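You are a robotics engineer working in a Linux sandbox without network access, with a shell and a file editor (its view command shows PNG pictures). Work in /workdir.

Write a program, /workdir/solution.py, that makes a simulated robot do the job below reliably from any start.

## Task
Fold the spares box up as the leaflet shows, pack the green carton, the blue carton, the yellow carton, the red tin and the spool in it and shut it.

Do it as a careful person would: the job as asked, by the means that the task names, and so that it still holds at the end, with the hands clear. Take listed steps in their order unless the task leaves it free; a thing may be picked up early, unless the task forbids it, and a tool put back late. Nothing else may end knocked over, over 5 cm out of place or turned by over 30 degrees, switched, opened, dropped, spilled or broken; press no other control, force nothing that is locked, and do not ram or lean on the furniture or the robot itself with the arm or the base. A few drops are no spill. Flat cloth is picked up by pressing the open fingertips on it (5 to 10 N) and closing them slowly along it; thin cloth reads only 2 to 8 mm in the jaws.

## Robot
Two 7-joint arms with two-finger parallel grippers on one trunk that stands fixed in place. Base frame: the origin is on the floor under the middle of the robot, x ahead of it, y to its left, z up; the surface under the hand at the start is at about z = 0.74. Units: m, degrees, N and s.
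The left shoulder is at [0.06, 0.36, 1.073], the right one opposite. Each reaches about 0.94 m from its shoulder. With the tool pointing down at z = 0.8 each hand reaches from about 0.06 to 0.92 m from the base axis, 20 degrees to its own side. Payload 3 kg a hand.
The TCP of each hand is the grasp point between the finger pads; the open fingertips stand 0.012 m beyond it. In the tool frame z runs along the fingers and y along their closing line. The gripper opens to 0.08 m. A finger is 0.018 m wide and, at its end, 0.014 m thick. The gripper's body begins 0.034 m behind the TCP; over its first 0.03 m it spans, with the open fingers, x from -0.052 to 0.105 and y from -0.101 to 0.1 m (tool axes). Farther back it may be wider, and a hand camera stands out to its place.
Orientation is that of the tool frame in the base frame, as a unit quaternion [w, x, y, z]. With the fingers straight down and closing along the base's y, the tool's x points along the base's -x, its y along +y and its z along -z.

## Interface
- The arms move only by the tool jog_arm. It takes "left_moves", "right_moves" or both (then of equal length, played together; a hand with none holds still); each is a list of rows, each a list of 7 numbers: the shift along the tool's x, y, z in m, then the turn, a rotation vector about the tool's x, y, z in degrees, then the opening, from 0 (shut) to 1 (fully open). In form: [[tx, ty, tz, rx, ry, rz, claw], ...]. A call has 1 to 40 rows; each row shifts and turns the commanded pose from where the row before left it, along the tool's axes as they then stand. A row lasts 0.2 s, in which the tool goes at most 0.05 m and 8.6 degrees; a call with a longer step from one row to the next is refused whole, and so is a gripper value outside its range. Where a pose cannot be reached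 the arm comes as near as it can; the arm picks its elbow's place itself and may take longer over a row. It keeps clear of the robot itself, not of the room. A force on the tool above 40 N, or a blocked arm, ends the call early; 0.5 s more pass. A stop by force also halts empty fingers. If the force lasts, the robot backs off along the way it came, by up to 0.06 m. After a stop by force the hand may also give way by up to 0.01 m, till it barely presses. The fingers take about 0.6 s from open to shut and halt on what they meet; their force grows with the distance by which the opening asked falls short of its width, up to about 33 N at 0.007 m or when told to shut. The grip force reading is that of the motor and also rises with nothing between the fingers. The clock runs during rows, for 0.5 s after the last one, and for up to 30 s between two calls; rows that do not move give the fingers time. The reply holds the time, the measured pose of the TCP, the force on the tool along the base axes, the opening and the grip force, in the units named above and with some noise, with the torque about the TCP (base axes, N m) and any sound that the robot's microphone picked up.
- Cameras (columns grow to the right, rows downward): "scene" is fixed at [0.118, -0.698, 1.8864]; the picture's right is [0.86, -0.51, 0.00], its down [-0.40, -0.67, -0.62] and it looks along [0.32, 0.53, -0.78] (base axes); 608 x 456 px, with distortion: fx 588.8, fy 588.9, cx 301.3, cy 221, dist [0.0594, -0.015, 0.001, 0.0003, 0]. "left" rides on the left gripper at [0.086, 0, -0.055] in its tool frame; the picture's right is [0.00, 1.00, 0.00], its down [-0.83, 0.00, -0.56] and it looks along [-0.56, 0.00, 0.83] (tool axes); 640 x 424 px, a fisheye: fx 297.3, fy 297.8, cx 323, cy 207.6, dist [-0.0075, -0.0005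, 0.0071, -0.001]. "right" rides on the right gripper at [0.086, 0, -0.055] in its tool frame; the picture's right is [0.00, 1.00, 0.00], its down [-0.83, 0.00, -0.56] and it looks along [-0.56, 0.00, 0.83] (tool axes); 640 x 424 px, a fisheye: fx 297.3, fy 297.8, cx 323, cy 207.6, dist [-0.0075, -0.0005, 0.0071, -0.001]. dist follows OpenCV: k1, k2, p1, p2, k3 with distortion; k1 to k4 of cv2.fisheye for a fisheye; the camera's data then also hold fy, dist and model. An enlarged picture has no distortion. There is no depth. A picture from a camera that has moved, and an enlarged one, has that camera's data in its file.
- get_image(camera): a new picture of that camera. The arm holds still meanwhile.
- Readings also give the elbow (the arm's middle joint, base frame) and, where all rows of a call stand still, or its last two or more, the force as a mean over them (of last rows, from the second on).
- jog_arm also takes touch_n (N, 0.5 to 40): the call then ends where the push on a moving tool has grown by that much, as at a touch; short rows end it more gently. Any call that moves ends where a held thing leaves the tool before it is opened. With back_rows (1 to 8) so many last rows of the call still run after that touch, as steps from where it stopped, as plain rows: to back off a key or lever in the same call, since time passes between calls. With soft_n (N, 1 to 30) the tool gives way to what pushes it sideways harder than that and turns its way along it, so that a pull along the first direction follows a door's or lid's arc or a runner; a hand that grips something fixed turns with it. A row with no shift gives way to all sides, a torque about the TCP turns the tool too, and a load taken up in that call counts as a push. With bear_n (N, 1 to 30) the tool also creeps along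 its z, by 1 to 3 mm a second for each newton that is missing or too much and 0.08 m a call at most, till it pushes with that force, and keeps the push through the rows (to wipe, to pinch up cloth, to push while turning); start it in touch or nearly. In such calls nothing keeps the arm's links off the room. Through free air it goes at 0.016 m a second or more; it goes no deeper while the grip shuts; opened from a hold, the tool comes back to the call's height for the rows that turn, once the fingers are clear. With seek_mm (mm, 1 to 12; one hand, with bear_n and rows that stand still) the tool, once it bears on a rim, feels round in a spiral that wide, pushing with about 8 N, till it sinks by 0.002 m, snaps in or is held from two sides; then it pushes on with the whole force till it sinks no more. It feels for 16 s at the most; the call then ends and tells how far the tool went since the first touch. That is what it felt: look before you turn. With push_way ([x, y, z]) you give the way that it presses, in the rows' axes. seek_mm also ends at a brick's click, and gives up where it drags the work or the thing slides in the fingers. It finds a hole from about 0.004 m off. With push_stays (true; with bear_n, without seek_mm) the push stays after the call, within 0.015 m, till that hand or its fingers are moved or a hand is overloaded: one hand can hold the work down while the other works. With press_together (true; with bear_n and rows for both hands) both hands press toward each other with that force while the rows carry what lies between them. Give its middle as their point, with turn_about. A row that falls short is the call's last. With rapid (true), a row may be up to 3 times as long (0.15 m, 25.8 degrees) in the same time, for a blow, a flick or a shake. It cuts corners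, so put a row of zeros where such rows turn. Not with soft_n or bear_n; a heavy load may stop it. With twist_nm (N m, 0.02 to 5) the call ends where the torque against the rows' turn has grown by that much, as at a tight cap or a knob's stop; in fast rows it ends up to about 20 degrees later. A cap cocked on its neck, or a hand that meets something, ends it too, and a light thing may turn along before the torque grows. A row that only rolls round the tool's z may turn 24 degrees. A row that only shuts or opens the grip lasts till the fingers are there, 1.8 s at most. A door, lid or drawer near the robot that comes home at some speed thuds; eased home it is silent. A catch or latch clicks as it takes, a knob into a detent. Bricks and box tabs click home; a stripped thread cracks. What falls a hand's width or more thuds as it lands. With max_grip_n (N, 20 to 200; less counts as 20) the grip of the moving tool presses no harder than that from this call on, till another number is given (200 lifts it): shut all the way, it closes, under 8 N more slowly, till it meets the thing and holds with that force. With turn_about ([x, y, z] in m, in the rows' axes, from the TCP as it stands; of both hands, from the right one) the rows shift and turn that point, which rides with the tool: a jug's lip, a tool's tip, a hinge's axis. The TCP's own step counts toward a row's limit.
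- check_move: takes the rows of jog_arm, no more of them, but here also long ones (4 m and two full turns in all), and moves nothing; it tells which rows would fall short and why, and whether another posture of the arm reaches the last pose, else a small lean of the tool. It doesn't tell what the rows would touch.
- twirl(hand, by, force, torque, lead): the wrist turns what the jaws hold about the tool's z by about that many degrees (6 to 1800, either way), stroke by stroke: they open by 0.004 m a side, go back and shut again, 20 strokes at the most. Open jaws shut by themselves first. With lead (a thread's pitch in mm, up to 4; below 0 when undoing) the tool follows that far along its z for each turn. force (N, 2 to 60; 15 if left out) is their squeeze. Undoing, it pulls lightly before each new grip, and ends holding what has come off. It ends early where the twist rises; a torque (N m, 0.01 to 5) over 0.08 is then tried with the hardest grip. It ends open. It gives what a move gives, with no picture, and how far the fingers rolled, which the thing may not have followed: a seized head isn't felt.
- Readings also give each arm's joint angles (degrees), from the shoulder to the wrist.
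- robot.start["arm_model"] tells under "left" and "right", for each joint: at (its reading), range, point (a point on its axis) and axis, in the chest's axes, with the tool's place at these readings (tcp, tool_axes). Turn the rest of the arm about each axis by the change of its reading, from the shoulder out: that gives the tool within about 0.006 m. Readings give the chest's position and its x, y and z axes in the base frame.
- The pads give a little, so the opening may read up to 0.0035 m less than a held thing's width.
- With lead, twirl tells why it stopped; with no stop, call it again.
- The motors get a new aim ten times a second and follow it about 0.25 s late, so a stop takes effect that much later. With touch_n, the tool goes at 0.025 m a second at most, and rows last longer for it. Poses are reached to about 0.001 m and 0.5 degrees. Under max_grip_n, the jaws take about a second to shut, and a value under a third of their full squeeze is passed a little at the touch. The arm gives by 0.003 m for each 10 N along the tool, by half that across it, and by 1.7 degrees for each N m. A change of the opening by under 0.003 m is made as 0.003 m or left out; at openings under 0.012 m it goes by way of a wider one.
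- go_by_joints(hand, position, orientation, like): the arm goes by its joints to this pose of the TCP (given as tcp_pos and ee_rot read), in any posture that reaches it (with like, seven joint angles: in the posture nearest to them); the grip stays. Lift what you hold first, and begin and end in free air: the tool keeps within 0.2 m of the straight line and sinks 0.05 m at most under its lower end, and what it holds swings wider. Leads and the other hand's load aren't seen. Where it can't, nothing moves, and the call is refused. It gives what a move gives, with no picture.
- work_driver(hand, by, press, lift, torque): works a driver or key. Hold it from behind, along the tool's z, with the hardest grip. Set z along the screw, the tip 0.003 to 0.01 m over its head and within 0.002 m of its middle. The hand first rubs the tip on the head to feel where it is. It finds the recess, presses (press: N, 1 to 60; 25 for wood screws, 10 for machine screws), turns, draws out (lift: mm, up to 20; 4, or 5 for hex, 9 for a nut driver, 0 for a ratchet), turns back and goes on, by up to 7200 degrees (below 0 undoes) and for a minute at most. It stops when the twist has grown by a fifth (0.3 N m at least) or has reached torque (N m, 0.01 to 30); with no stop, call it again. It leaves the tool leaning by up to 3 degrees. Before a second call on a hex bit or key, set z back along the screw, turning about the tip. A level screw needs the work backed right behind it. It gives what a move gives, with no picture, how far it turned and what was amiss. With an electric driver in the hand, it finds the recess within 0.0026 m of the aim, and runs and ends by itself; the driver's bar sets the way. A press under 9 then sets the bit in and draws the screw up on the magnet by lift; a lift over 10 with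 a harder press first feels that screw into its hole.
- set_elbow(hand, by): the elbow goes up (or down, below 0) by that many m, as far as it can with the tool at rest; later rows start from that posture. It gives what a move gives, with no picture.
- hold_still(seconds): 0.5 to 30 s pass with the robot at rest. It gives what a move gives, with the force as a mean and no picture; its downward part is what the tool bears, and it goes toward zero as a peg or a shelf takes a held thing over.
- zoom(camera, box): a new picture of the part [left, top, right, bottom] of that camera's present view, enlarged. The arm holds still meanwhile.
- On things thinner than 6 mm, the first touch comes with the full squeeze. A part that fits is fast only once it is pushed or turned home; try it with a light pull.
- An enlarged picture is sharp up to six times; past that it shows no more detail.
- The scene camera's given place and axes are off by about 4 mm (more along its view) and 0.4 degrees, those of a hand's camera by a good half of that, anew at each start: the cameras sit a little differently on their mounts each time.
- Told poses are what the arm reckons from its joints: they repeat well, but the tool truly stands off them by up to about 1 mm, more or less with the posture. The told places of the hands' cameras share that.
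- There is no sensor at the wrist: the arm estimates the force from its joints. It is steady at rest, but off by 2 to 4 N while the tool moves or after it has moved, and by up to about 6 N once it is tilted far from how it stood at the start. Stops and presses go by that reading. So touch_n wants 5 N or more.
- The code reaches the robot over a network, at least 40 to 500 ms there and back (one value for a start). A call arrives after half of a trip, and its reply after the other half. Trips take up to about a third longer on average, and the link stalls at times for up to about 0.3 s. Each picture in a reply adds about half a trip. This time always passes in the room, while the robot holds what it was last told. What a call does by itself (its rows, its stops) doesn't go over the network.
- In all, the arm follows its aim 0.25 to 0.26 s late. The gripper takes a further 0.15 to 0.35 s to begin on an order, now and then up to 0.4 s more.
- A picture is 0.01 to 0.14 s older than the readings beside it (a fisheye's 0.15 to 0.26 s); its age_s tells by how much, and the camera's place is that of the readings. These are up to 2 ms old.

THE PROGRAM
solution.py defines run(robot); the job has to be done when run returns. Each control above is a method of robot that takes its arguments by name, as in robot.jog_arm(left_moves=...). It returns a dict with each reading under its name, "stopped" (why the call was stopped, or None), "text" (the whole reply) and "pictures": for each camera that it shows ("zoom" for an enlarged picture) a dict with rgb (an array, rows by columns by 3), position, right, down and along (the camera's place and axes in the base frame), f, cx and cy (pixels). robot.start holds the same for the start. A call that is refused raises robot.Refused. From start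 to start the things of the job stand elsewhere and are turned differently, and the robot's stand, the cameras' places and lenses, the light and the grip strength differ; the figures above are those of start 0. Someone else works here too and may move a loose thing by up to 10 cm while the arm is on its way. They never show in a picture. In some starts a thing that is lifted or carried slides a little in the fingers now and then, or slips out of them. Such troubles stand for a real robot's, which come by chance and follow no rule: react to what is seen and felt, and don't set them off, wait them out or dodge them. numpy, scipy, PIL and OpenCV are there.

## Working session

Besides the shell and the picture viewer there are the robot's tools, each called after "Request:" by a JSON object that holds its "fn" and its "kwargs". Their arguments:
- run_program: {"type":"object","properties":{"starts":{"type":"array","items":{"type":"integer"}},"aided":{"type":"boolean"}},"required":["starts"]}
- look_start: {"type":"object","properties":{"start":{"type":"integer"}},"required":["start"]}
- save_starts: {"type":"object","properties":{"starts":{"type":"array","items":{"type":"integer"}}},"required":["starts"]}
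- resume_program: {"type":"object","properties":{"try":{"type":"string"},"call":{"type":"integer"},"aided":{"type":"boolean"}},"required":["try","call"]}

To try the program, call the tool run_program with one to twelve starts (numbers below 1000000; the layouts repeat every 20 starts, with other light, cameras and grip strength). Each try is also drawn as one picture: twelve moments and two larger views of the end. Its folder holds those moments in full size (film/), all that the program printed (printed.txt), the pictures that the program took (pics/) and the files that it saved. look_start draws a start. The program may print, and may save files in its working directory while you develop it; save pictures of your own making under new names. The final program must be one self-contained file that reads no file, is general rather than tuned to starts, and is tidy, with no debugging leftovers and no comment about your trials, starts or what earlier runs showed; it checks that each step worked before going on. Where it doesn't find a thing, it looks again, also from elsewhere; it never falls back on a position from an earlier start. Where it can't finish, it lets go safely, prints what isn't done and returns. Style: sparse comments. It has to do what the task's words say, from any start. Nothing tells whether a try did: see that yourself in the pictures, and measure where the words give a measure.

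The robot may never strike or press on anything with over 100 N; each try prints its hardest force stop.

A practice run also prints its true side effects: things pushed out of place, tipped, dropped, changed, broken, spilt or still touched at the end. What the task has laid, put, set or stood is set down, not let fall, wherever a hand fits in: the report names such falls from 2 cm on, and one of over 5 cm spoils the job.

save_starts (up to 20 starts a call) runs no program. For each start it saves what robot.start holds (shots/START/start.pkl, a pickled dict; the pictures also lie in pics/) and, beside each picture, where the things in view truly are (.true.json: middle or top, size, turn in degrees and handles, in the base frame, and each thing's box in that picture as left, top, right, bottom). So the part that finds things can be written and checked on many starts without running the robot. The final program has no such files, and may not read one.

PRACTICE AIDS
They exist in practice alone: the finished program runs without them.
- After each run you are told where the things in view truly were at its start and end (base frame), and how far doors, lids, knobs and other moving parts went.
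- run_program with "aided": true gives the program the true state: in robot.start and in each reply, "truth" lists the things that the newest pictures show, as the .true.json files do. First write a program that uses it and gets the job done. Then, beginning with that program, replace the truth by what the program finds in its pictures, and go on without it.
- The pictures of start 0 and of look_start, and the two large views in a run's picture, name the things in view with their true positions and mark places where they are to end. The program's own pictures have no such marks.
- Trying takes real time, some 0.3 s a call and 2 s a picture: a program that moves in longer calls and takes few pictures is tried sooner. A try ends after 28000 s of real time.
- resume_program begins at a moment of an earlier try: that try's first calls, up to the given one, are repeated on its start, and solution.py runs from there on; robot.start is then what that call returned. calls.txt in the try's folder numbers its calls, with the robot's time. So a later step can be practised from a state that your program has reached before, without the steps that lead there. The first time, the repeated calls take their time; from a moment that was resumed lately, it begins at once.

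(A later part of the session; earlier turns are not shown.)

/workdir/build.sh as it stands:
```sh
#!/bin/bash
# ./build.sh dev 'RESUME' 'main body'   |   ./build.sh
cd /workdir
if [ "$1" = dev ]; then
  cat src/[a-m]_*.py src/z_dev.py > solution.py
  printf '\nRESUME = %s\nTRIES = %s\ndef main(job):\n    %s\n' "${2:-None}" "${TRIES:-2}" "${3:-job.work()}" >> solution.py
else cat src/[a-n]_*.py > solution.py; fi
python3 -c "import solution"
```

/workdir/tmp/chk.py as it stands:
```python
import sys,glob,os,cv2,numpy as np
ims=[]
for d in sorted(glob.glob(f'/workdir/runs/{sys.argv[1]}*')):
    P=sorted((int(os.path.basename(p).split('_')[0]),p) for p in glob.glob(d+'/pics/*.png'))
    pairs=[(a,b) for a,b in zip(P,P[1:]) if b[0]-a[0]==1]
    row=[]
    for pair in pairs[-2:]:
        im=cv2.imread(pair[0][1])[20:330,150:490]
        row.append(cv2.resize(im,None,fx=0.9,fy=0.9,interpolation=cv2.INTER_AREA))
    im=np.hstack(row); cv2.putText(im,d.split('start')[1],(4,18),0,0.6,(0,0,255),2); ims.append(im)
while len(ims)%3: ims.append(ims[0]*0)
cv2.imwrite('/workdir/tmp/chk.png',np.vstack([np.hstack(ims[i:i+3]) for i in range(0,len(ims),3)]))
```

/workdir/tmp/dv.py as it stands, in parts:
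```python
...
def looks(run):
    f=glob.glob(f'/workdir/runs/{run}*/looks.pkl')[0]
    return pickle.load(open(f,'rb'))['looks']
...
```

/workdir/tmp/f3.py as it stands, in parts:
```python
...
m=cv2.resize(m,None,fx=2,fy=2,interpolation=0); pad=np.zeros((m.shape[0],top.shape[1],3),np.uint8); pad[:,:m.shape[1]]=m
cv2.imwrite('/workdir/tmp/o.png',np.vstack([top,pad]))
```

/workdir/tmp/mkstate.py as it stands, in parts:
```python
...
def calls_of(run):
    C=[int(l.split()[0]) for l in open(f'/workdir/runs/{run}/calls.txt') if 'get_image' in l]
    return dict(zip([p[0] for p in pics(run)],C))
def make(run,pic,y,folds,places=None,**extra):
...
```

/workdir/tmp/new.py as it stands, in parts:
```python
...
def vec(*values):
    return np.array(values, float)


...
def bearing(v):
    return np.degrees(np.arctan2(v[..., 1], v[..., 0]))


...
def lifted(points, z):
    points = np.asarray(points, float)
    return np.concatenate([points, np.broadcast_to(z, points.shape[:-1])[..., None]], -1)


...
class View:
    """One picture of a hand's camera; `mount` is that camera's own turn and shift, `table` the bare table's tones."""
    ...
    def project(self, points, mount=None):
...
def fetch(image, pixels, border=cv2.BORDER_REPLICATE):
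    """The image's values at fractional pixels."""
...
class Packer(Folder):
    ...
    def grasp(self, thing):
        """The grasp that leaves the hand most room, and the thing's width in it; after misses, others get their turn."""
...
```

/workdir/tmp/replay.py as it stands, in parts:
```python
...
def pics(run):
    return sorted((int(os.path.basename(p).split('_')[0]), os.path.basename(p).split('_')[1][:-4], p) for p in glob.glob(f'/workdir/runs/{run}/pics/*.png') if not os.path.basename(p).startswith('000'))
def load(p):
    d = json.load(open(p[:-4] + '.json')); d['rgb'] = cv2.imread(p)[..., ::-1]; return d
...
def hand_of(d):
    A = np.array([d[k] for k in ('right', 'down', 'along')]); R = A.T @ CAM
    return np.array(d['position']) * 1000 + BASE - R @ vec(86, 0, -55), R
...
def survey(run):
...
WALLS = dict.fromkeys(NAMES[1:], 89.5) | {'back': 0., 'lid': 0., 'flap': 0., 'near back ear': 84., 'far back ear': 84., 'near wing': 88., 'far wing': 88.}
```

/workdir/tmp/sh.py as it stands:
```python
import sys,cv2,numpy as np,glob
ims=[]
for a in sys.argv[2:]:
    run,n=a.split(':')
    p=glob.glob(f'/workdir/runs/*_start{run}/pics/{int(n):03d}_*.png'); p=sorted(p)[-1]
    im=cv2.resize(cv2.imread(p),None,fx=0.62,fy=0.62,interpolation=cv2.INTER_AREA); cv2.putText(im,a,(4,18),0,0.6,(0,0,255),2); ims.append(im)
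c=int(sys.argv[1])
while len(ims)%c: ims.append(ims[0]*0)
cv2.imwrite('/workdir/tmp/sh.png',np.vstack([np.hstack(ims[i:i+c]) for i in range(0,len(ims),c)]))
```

```bash
cd /workdir
python3 tmp/chk.py 110_ && python3 - <<'E'
import sys; sys.path.insert(0,'/workdir/tmp')
from replay import *
import cv2
im=cv2.imread('/workdir/tmp/chk.png'); cv2.imwrite('/workdir/tmp/chk.png',cv2.resize(im,None,fx=0.75,fy=0.75,interpolation=cv2.INTER_AREA))
for n,h,p in [x for x in pics('110_start140') if x[0]>630]:
    d=load(p); t,R=hand_of(d)
    if t[2]<200: print(n,h[0],t.round().astype(int).tolist(),round(bearing(R[:,0])),end=' | ')
E
```

```text
644 r [497, -309, 108] -135 | 654 r [535, 116, 77] -119 | 672 r [607, -329, 108] -150 | 680 r [607, 78, 78] -119 | 699 l [499, 404, 110] 45 | 707 l [556, 65, 78] 61 | 762 l [498, 406, 109] 45 | 788 l [501, 410, 109] 45 | 816 l [500, 410, 109] 45 | 841 l [501, 410, 110] 45 | 850 l [557, 62, 77] 62 | 918 l [502, 411, 110] 45 | 948 l [500, 409, 110] 45 | 975 l [502, 408, 110] 45 | 1004 l [504, 407, 111] 45 | 1012 l [556, 59, 77] 61 | 1039 l [618, 181, 120] 61 | 
```

View /workdir/tmp/chk.png

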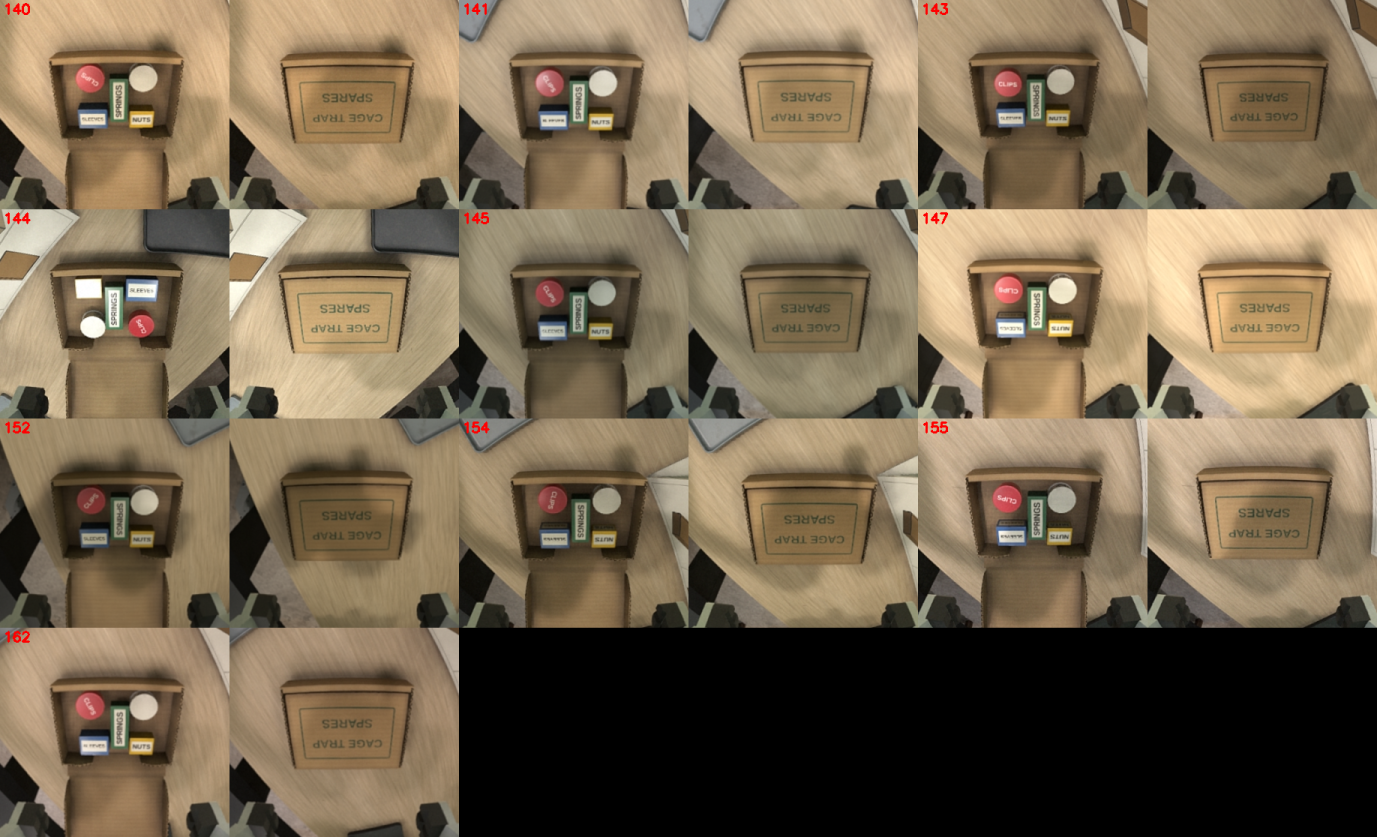

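```bash
cd /workdir && python3 tmp/sh.py 4 140:699 140:707 140:762 140:788 140:816 140:841 140:850 140:918 140:948 140:975 140:1004 140:1012; ls runs/110_start140/pics/*.png | xargs -n1 basename | sort -n | sed 's/.png//' | awk -F_ '$1>560' | tr '\n' ' '
```

```text
569_left 570_right 573_left 574_right 584_left 593_left 603_left 604_right 614_left 623_left 634_left 635_right 644_right 654_right 663_left 664_right 672_right 680_right 689_left 690_right 699_left 707_left 726_left 727_right 730_left 731_right 750_left 751_right 762_left 777_left 778_right 788_left 803_left 804_right 816_left 830_left 831_right 841_left 850_left 868_left 869_right 876_left 877_right 885_left 886_right 907_left 908_right 918_left 937_left 938_right 948_left 964_left 965_right 975_left 992_left 993_right 1004_left 1012_left 1022_left 1023_right 1031_right 1039_left 1053_left 1054_right 
```

View /workdir/tmp/sh.png

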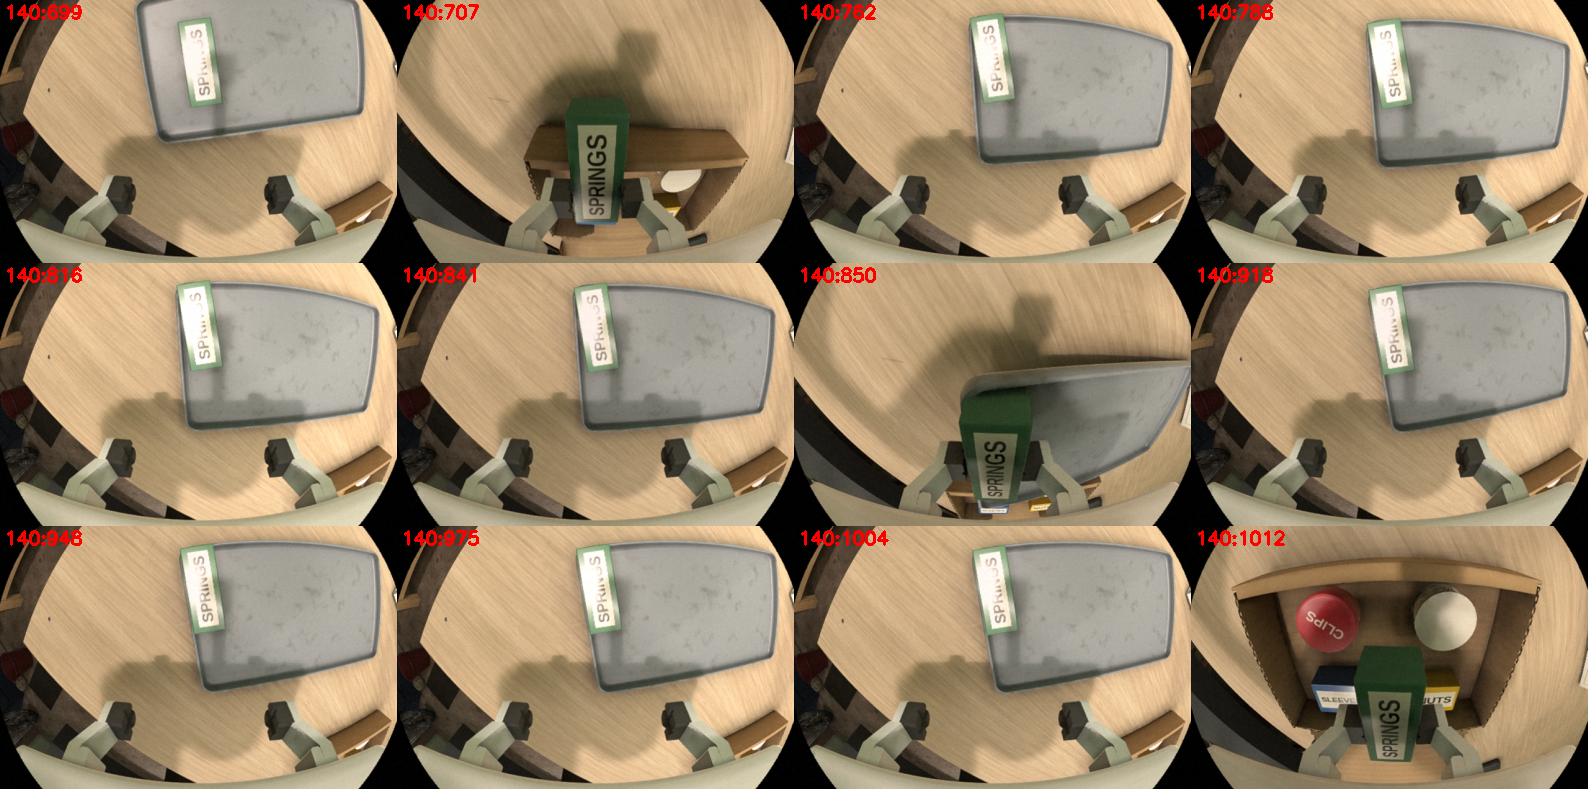

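```bash
cd /workdir
cat > tmp/f7.py <<'E'
from replay import *
run=sys.argv[1]; s=survey(run); P={n:(h,p) for n,h,p in pics(run)}; T=[]
g=np.stack(np.meshgrid(np.arange(330,800,1.6),np.arange(-200,600,1.6),indexing='ij'),-1)
for n in map(int,sys.argv[2:]):
    h,p=P[n]; v=View(h,load(p),s['mounts'][h],s['table'][h],80)
    im=fetch(np.ascontiguousarray(v.picture['rgb']),v.project(lifted(g,5)),cv2.BORDER_CONSTANT)[::-1,::-1,::-1].copy()
    for y in range(-200,600,100): cv2.line(im,(int((600-y)/1.6),0),(int((600-y)/1.6),400),(255,0,0),1)
    for x in range(400,800,100): cv2.line(im,(0,int((800-x)/1.6)),(600,int((800-x)/1.6)),(255,0,0),1)
    cv2.putText(im,str(n),(4,18),0,0.6,(0,0,255),2); T.append(im)
while len(T)%3: T.append(T[0]*0)
cv2.imwrite('/workdir/tmp/o.png',np.vstack([np.hstack(T[i:i+3]) for i in range(0,len(T),3)]))
E
cd tmp && python3 f7.py 110_start140 690 699 727 731 751 762; python3 - <<'E'
from mkstate import *
c=calls_of('110_start140'); print({k:c[k] for k in (690,699,707,727,731,751,762)})
E
sed -n 640,682p ../runs/110_start140/calls.txt | awk '{printf "%s:%s%s ", $1,$2,substr($4,1,1)}'
```

```text
{690: 633, 699: 642, 707: 650, 727: 669, 731: 673, 751: 693, 762: 703}
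640:1046.2j 641:1048.0j 642:1048.1g 643:1050.6j 644:1053.2j 645:1054.0j 646:1055.8j 647:1056.9j 648:1062.1j 649:1063.1j 650:1063.3g 651:1064.8j 652:1065.7j 653:1070.9j 654:1071.7j 655:1073.2j 656:1074.4j 657:1075.8j 658:1078.2j 659:1079.2j 660:1081.7j 661:1082.8j 662:1084.4j 663:1085.9j 664:1087.0s 665:1088.6j 666:1089.7s 667:1091.3j 668:1091.5g 669:1091.6g 670:1093.9j 671:1095.1j 672:1095.2g 673:1095.4g 674:1097.2j 675:1098.3s 676:1099.7j 677:1100.5j 678:1103.9j 679:1105.2s 680:1106.6j 681:1110.1j 682:1112.3j 
```

View /workdir/tmp/o.png

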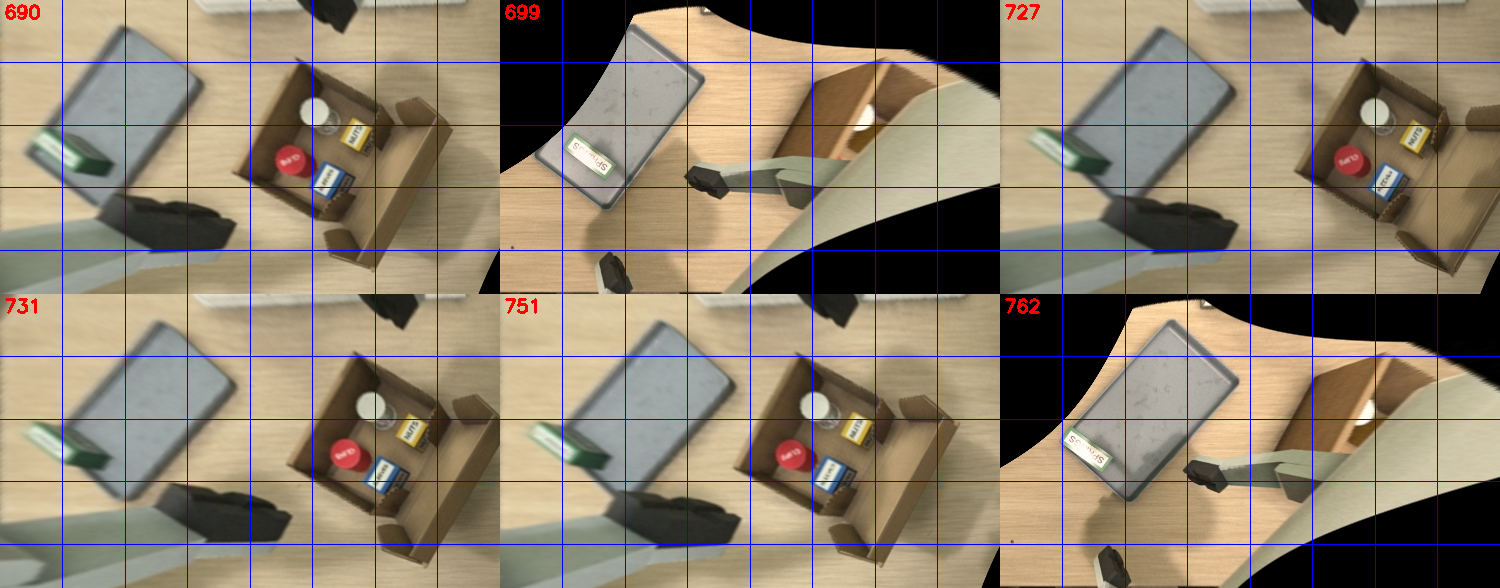

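```bash
cd /workdir && cat > solution.py <<'E'
def run(robot):
    def show(r):
        for t in r.get('truth', []):
            if t['name'] in ('green carton', 'grey spares tray', 'spares box'): print(t['name'], t['centre'], t['yaw'], t['tilt'])
        print(r['left_tcp_pos'], r['left_finger_gap'], r['left_contact_force'])
    show(robot.start)
    show(robot.get_image(camera='left')); show(robot.get_image(camera='scene'))
E
```

```text
(no output)
```

Request:
{"fn": "resume_program", "kwargs": {"try": "110_start140", "call": 647, "aided": true}}

```text
start 140: the program crashed; ended at 1057 s after 1 calls; force stops 0; side effects: sp springs is still touched; picture: runs/111_start140/film.png
truly, at the start (base frame, m): spares box middle [0.517, 0.03, 0.741], turned 162.0 degrees; green carton middle [0.551, 0.456, 0.757], turned 53.0 degrees; spares box inside top [0.517, 0.028, 0.743], turned 162.0 degrees; blue carton middle [0.615, 0.408, 0.757], turned 53.0 degrees; yellow carton middle [0.675, 0.363, 0.756], turned 53.0 degrees; red tin middle [0.447, -0.359, 0.755], turned 88.0 degrees; spool middle [0.547, -0.362, 0.756], turned 88.0 degrees; spares box inner wall middle [0.561, 0.163, 0.741], turned to -0.0 degrees (shut 90.0, open 0.0); grey spares tray middle [0.611, 0.411, 0.747], turned 53.0 degrees; spares box wall top middle [0.553, 0.14, 0.741], turned to -0.0 degrees (shut 90.0, open 0.0); spares box left lid wing middle [0.56, -0.172, 0.741], turned to 0.0 degrees (shut 90.0, open 0.0); spares box front wall middle [0.546, 0.116, 0.741], turned to -0.0 degrees (shut 90.0, open 0.0); spares box left back ear middle [0.597, -0.091, 0.741], turned to 0.0 degrees (shut 90.0, open 0.0); spares box right front ear middle [0.439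, 0.153, 0.741], turned to -0.0 degrees (shut 90.0, open 0.0); spares box lid middle [0.462, -0.138, 0.741], turned to -0.0 degrees (shut 90.0, open 0.0); spares box lid flap middle [0.437, -0.215, 0.741], turned to 0.0 degrees (shut 90.0, open 0.0)
truly, at the end (base frame, m): spares box middle [0.557, 0.072, 0.741], turned 151.0 degrees; green carton middle [0.549, 0.457, 0.778], turned 54.0 degrees; spares box inside top [0.557, 0.071, 0.743], turned 151.0 degrees; blue carton middle [0.505, 0.059, 0.756], turned -30.0 degrees; yellow carton middle [0.574, 0.017, 0.755], turned -29.0 degrees; red tin middle [0.537, 0.116, 0.754], turned 113.0 degrees; spool middle [0.607, 0.078, 0.755], turned 128.0 degrees; grey spares tray middle [0.611, 0.411, 0.747], turned 53.0 degrees; black spares tray middle [0.497, -0.361, 0.747], turned 88.0 degrees; spares box front wall middle [0.591, 0.133, 0.763], turned to 89.3 degrees (shut 90.0, open 0.0); spares box wall top middle [0.59, 0.13, 0.785], turned to 87.8 degrees (shut 90.0, open 0.0); spares box inner wall middle [0.588, 0.126, 0.764], turned to 91.2 degrees (shut 90.0, open 0.0); spares box right side middle [0.477, 0.117, 0.763], turned to 88.9 degrees (shut 90.0, open 0.0); spares box lid flap middle [0.46, -0.101, 0.87], turned to 50.7 degrees (shut 90.0, open 0.0); spares box left lid wing middle [0.564, -0.095, 0.825], turned to 88.6 degrees (shut 90.0, open 0.0); spares box right back ear middle [0.465, 0.046, 0.763], turned to 84.3 degrees (shut 90.0, open 0.0)
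truly, parts that move: spares box inner wall turns from 90 (shut) to 0 (open) degrees: -0 at the start, -0 to 109.2 on the way, 91.2 at the end; spares box wall top turns from 90 (shut) to 0 (open) degrees: -0 at the start, -0.3 to 98.5 on the way, 87.8 at the end; spares box left lid wing turns from 90 (shut) to 0 (open) degrees: 0 at the start, 0 to 165.9 on the way, 88.6 at the end; spares box front wall turns from 90 (shut) to 0 (open) degrees: -0 at the start, -0.1 to 91.2 on the way, 89.3 at the end; spares box left back ear turns from 90 (shut) to 0 (open) degrees: 0 at the start, -26.2 to 156.9 on the way, 84.2 at the end; spares box right front ear turns from 90 (shut) to 0 (open) degrees: -0 at the start, -25.5 to 158.8 on the way, 89.5 at the end; spares box lid turns from 90 (shut) to 0 (open) degrees: -0 at the start, -0 to 15.3 on the way, 1.8 at the end; spares box lid flap turns from 90 (shut) to 0 (open) degrees: 0 at the start, 0 to 107.1 on the way, 50.7 at the end
spares box [0.557, 0.072, 0.741] 151.0 0
green carton [0.549, 0.457, 0.778] 54.0 0
grey spares tray [0.611, 0.411, 0.747] 53.0 0
[0.5484, 0.4565, 0.7842] 0.0276 [-0.9, -0.2, -2.5]
spares box [0.557, 0.072, 0.741] 151.0 0
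green carton [0.549, 0.457, 0.778] 54.0 0
grey spares tray [0.611, 0.411, 0.747] 53.0 0
Traceback (most recent call last):
  File "solution.py", line 7, in run
    show(robot.get_image(camera='left')); show(robot.get_image(camera='scene'))
    ~~~~^^^^^^^^^^^^^^^^^^^^^^^^^^^^^^^^
  File "solution.py", line 5, in show
    print(r['left_tcp_pos'], r['left_finger_gap'], r['left_contact_force'])
          ~^^^^^^^^^^^^^^^^
KeyError: 'left_tcp_pos'
```

```bash
cd /workdir/tmp && cp ../old/final_v3.py new.py && MOD=new python3 - <<'E'
from mkstate import *
run='110_start140'
make(run,689,70,WALLS|dict(back=40.,lid=2.,flap=50.),{0:dict(place=vec(505,59,-30)),1:dict(place=vec(574,17,-29)),2:dict(place=vec(537,116,0)),3:dict(place=vec(607,78,0)),4:dict(place=vec(548.4,456.5,54),home=vec(548.4,456.5,54))})
p=f'/workdir/runs/{run}/looks.pkl'; P=pickle.load(open(p,'rb')); P['states'][647]=P['states'][633]; pickle.dump(P,open(p,'wb'))
E
cd .. && ./build.sh dev "('110_start140',647)" "a=job.arms; a.pose['left'][5]=0; t=job.things[4]; jog=a.jog
    def chunks(rows, **o):
        R=rows['left']
        for i in range(0,len(R),3):
            jog({'left':R[i:i+3]},**o); T=job.robot.T
            print(a.position('left').round(), round(a.gap('left'),1), a.force('left').round(), [(T[n]['centre'],T[n]['yaw'],T[n]['tilt']) for n in ('green carton','grey spares tray','spares box')])
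    a.jog=chunks; job.carry(t, job.box.pose(job.slot(t) + (0, 0, OVER_WALLS - 12), -90, 0, 0), 29.1, 20); job.snap('left')"
```

```text
110_start140 633 0.5 [ 556.4   71.1 -209.1] {'back': 39, 'lid': 2, 'flap': 48, 'near back ear': 88, 'near wing': 88, 'far back ear': 87, 'far wing': 89}
```

Request:
{"fn": "resume_program", "kwargs": {"try": "110_start140", "call": 647, "aided": true}}

```text
start 140: the program ran to its end; ended at 1060 s after 3 calls; force stops 0; side effects: none; picture: runs/112_start140/film.png
truly, at the start (base frame, m): spares box middle [0.517, 0.03, 0.741], turned 162.0 degrees; green carton middle [0.551, 0.456, 0.757], turned 53.0 degrees; spares box inside top [0.517, 0.028, 0.743], turned 162.0 degrees; blue carton middle [0.615, 0.408, 0.757], turned 53.0 degrees; yellow carton middle [0.675, 0.363, 0.756], turned 53.0 degrees; red tin middle [0.447, -0.359, 0.755], turned 88.0 degrees; spool middle [0.547, -0.362, 0.756], turned 88.0 degrees; spares box inner wall middle [0.561, 0.163, 0.741], turned to -0.0 degrees (shut 90.0, open 0.0); grey spares tray middle [0.611, 0.411, 0.747], turned 53.0 degrees; spares box wall top middle [0.553, 0.14, 0.741], turned to -0.0 degrees (shut 90.0, open 0.0); spares box left lid wing middle [0.56, -0.172, 0.741], turned to 0.0 degrees (shut 90.0, open 0.0); spares box front wall middle [0.546, 0.116, 0.741], turned to -0.0 degrees (shut 90.0, open 0.0); spares box left back ear middle [0.597, -0.091, 0.741], turned to 0.0 degrees (shut 90.0, open 0.0); spares box right front ear middle [0.439, 0.153, 0.741], turned to -0.0 degrees (shut 90.0, open 0.0); spares box lid middle [0.462, -0.138, 0.741], turned to -0.0 degrees (shut 90.0, open 0.0); spares box lid flap middle [0.437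, -0.215, 0.741], turned to 0.0 degrees (shut 90.0, open 0.0)
truly, at the end (base frame, m): spares box middle [0.557, 0.072, 0.741], turned 151.0 degrees; green carton middle [0.55, 0.418, 0.757], turned 54.0 degrees; spares box inside top [0.557, 0.071, 0.743], turned 151.0 degrees; blue carton middle [0.505, 0.059, 0.756], turned -30.0 degrees; yellow carton middle [0.574, 0.017, 0.755], turned -29.0 degrees; red tin middle [0.537, 0.116, 0.754], turned 113.0 degrees; spool middle [0.607, 0.078, 0.755], turned 128.0 degrees; grey spares tray middle [0.611, 0.411, 0.747], turned 53.0 degrees; spares box wall top middle [0.59, 0.13, 0.785], turned to 87.8 degrees (shut 90.0, open 0.0); black spares tray middle [0.497, -0.361, 0.747], turned 88.0 degrees; spares box inner wall middle [0.588, 0.126, 0.764], turned to 91.2 degrees (shut 90.0, open 0.0); spares box right side middle [0.477, 0.117, 0.763], turned to 88.9 degrees (shut 90.0, open 0.0); spares box lid flap middle [0.46, -0.101, 0.87], turned to 50.7 degrees (shut 90.0, open 0.0); spares box right back ear middle [0.465, 0.046, 0.763], turned to 84.3 degrees (shut 90.0, open 0.0); spares box left side middle [0.638, 0.027, 0.763], turned to 88.9 degrees (shut 90.0, open 0.0); spares box left lid wing middle [0.564, -0.095, 0.825], turned to 88.6 degrees (shut 90.0, open 0.0)
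truly, parts that move: spares box inner wall turns from 90 (shut) to 0 (open) degrees: -0 at the start, -0 to 91.2 on the way, 91.2 at the end; spares box wall top turns from 90 (shut) to 0 (open) degrees: -0 at the start, -0 to 87.8 on the way, 87.8 at the end; spares box left lid wing turns from 90 (shut) to 0 (open) degrees: 0 at the start, 0 to 88.6 on the way, 88.6 at the end; spares box front wall turns from 90 (shut) to 0 (open) degrees: -0 at the start, -0 to -0 on the way, -0 at the end; spares box left back ear turns from 90 (shut) to 0 (open) degrees: 0 at the start, 0 to 0 on the way, 0 at the end; spares box right front ear turns from 90 (shut) to 0 (open) degrees: -0 at the start, -0 to -0 on the way, -0 at the end; spares box lid turns from 90 (shut) to 0 (open) degrees: -0 at the start, -0 to 1.8 on the way, 1.8 at the end; spares box lid flap turns from 90 (shut) to 0 (open) degrees: 0 at the start, 0 to 50.7 on the way, 50.7 at the end
[548. 456.  44.] 27.6 [-1. -1. -2.] [([0.549, 0.457, 0.778], 54.0, 0), ([0.611, 0.411, 0.747], 53.0, 0), ([0.557, 0.072, 0.741], 151.0, 0)]
[549. 418.  44.] 28.5 [ 1.  0. -0.] [([0.55, 0.418, 0.759], 54.0, 0), ([0.611, 0.411, 0.747], 53.0, 0), ([0.557, 0.072, 0.741], 151.0, 0)]
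GAVE UP stopped in row 1 (left hand): the held thing left the tool; the commanded pose is now the measured one
```

```bash
cd /workdir && ./build.sh dev "('110_start140',647)" "a=job.arms; a.pose['left'][5]=0; t=job.things[4]; jog=a.jog
    def chunks(rows, **o):
        R=rows['left']
        if len(R)==1: return
        for part in (R[:5],R[5:12],R[12:]):
            jog({'left':part},**o); T=job.robot.T
            print(len(R),a.position('left').round(), round(a.gap('left'),1), a.force('left').round(), [(T[n]['centre'],T[n]['yaw'],T[n]['tilt']) for n in ('green carton','grey spares tray','spares box')]); job.snap('left')
    a.jog=chunks; job.carry(t, job.box.pose(job.slot(t) + (0, 0, OVER_WALLS - 12), -90, 0, 0), 29.1, 20)"
```

```text
(no output)
```

Request:
{"fn": "resume_program", "kwargs": {"try": "110_start140", "call": 647, "aided": true}}

```text
start 140: the program ran to its end; ended at 1064 s after 6 calls; force stops 0; side effects: spares tray a was pushed out of place; sp springs is still touched; picture: runs/113_start140/film.png
truly, at the start (base frame, m): spares box middle [0.517, 0.03, 0.741], turned 162.0 degrees; green carton middle [0.551, 0.456, 0.757], turned 53.0 degrees; spares box inside top [0.517, 0.028, 0.743], turned 162.0 degrees; blue carton middle [0.615, 0.408, 0.757], turned 53.0 degrees; yellow carton middle [0.675, 0.363, 0.756], turned 53.0 degrees; red tin middle [0.447, -0.359, 0.755], turned 88.0 degrees; spool middle [0.547, -0.362, 0.756], turned 88.0 degrees; spares box inner wall middle [0.561, 0.163, 0.741], turned to -0.0 degrees (shut 90.0, open 0.0); grey spares tray middle [0.611, 0.411, 0.747], turned 53.0 degrees; spares box wall top middle [0.553, 0.14, 0.741], turned to -0.0 degrees (shut 90.0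, open 0.0); spares box left lid wing middle [0.56, -0.172, 0.741], turned to 0.0 degrees (shut 90.0, open 0.0); spares box front wall middle [0.546, 0.116, 0.741], turned to -0.0 degrees (shut 90.0, open 0.0); spares box left back ear middle [0.597, -0.091, 0.741], turned to 0.0 degrees (shut 90.0, open 0.0); spares box right front ear middle [0.439, 0.153, 0.741], turned to -0.0 degrees (shut 90.0, open 0.0); spares box lid middle [0.462, -0.138, 0.741], turned to -0.0 degrees (shut 90.0, open 0.0); spares box lid flap middle [0.437, -0.215, 0.741], turned to 0.0 degrees (shut 90.0, open 0.0)
truly, at the end (base frame, m): spares box middle [0.559, -0.01, 0.741], turned 151.0 degrees; green carton middle [0.562, 0.071, 0.798], turned 62.0 degrees; spares box inside top [0.558, -0.012, 0.743], turned 151.0 degrees; blue carton middle [0.506, -0.023, 0.756], turned -29.0 degrees; yellow carton middle [0.575, -0.065, 0.755], turned -29.0 degrees; red tin middle [0.538, 0.034, 0.754], turned 113.0 degrees; spool middle [0.608, -0.004, 0.755], turned 129.0 degrees; spares box wall top middle [0.59, 0.047, 0.785], turned to 87.7 degrees (shut 90.0, open 0.0); spares box inner wall middle [0.589, 0.044, 0.763], turned to 91.3 degrees (shut 90.0, open 0.0); spares box front wall middle [0.592, 0.05, 0.763], turned to 90.6 degrees (shut 90.0, open 0.0); spares box right side middle [0.478, 0.034, 0.763], turned to 89.0 degrees (shut 90.0, open 0.0); spares box right back ear middle [0.467, -0.037, 0.763], turned to 84.3 degrees (shut 90.0, open 0.0); spares box left side middle [0.639, -0.055, 0.763], turned to 89.0 degrees (shut 90.0, open 0.0); spares box back wall middle [0.517, -0.085, 0.755], turned to 38.7 degrees (shut 90.0, open 0.0); spares box left back ear middle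 [0.585, -0.103, 0.763], turned to 84.3 degrees (shut 90.0, open 0.0); spares box right lid wing middle [0.413, -0.093, 0.824], turned to 88.8 degrees (shut 90.0, open 0.0)
truly, parts that move: spares box inner wall turns from 90 (shut) to 0 (open) degrees: -0 at the start, -0 to 91.3 on the way, 91.3 at the end; spares box wall top turns from 90 (shut) to 0 (open) degrees: -0 at the start, -0 to 87.8 on the way, 87.7 at the end; spares box left lid wing turns from 90 (shut) to 0 (open) degrees: 0 at the start, 0 to 88.6 on the way, 88.6 at the end; spares box front wall turns from 90 (shut) to 0 (open) degrees: -0 at the start, -0 to 90.6 on the way, 90.6 at the end; spares box left back ear turns from 90 (shut) to 0 (open) degrees: 0 at the start, 0 to 84.3 on the way, 84.3 at the end; spares box right front ear turns from 90 (shut) to 0 (open) degrees: -0 at the start, -0 to -0 on the way, -0 at the end; spares box lid turns from 90 (shut) to 0 (open) degrees: -0 at the start, -0 to 1.8 on the way, 1.8 at the end; spares box lid flap turns from 90 (shut) to 0 (open) degrees: 0 at the start, 0 to 50.7 on the way, 50.7 at the end
23 [551. 378.  45.] 27.3 [0. 1. 2.] [([0.555, 0.384, 0.764], 56.0, 10), ([0.611, 0.411, 0.747], 53.0, 0), ([0.557, 0.072, 0.741], 151.0, 0)]
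23 [554. 241.  47.] 27.3 [-0.  2.  8.] [([0.557, 0.247, 0.766], 59.0, 10), ([0.608, 0.294, 0.747], 57.0, 0), ([0.557, 0.072, 0.741], 151.0, 0)]
23 [558.  65.  79.] 27.3 [-1.  3.  5.] [([0.561, 0.071, 0.798], 62.0, 10), ([0.608, 0.294, 0.747], 57.0, 0), ([0.559, -0.01, 0.741], 151.0, 0)]
DONE 653
```

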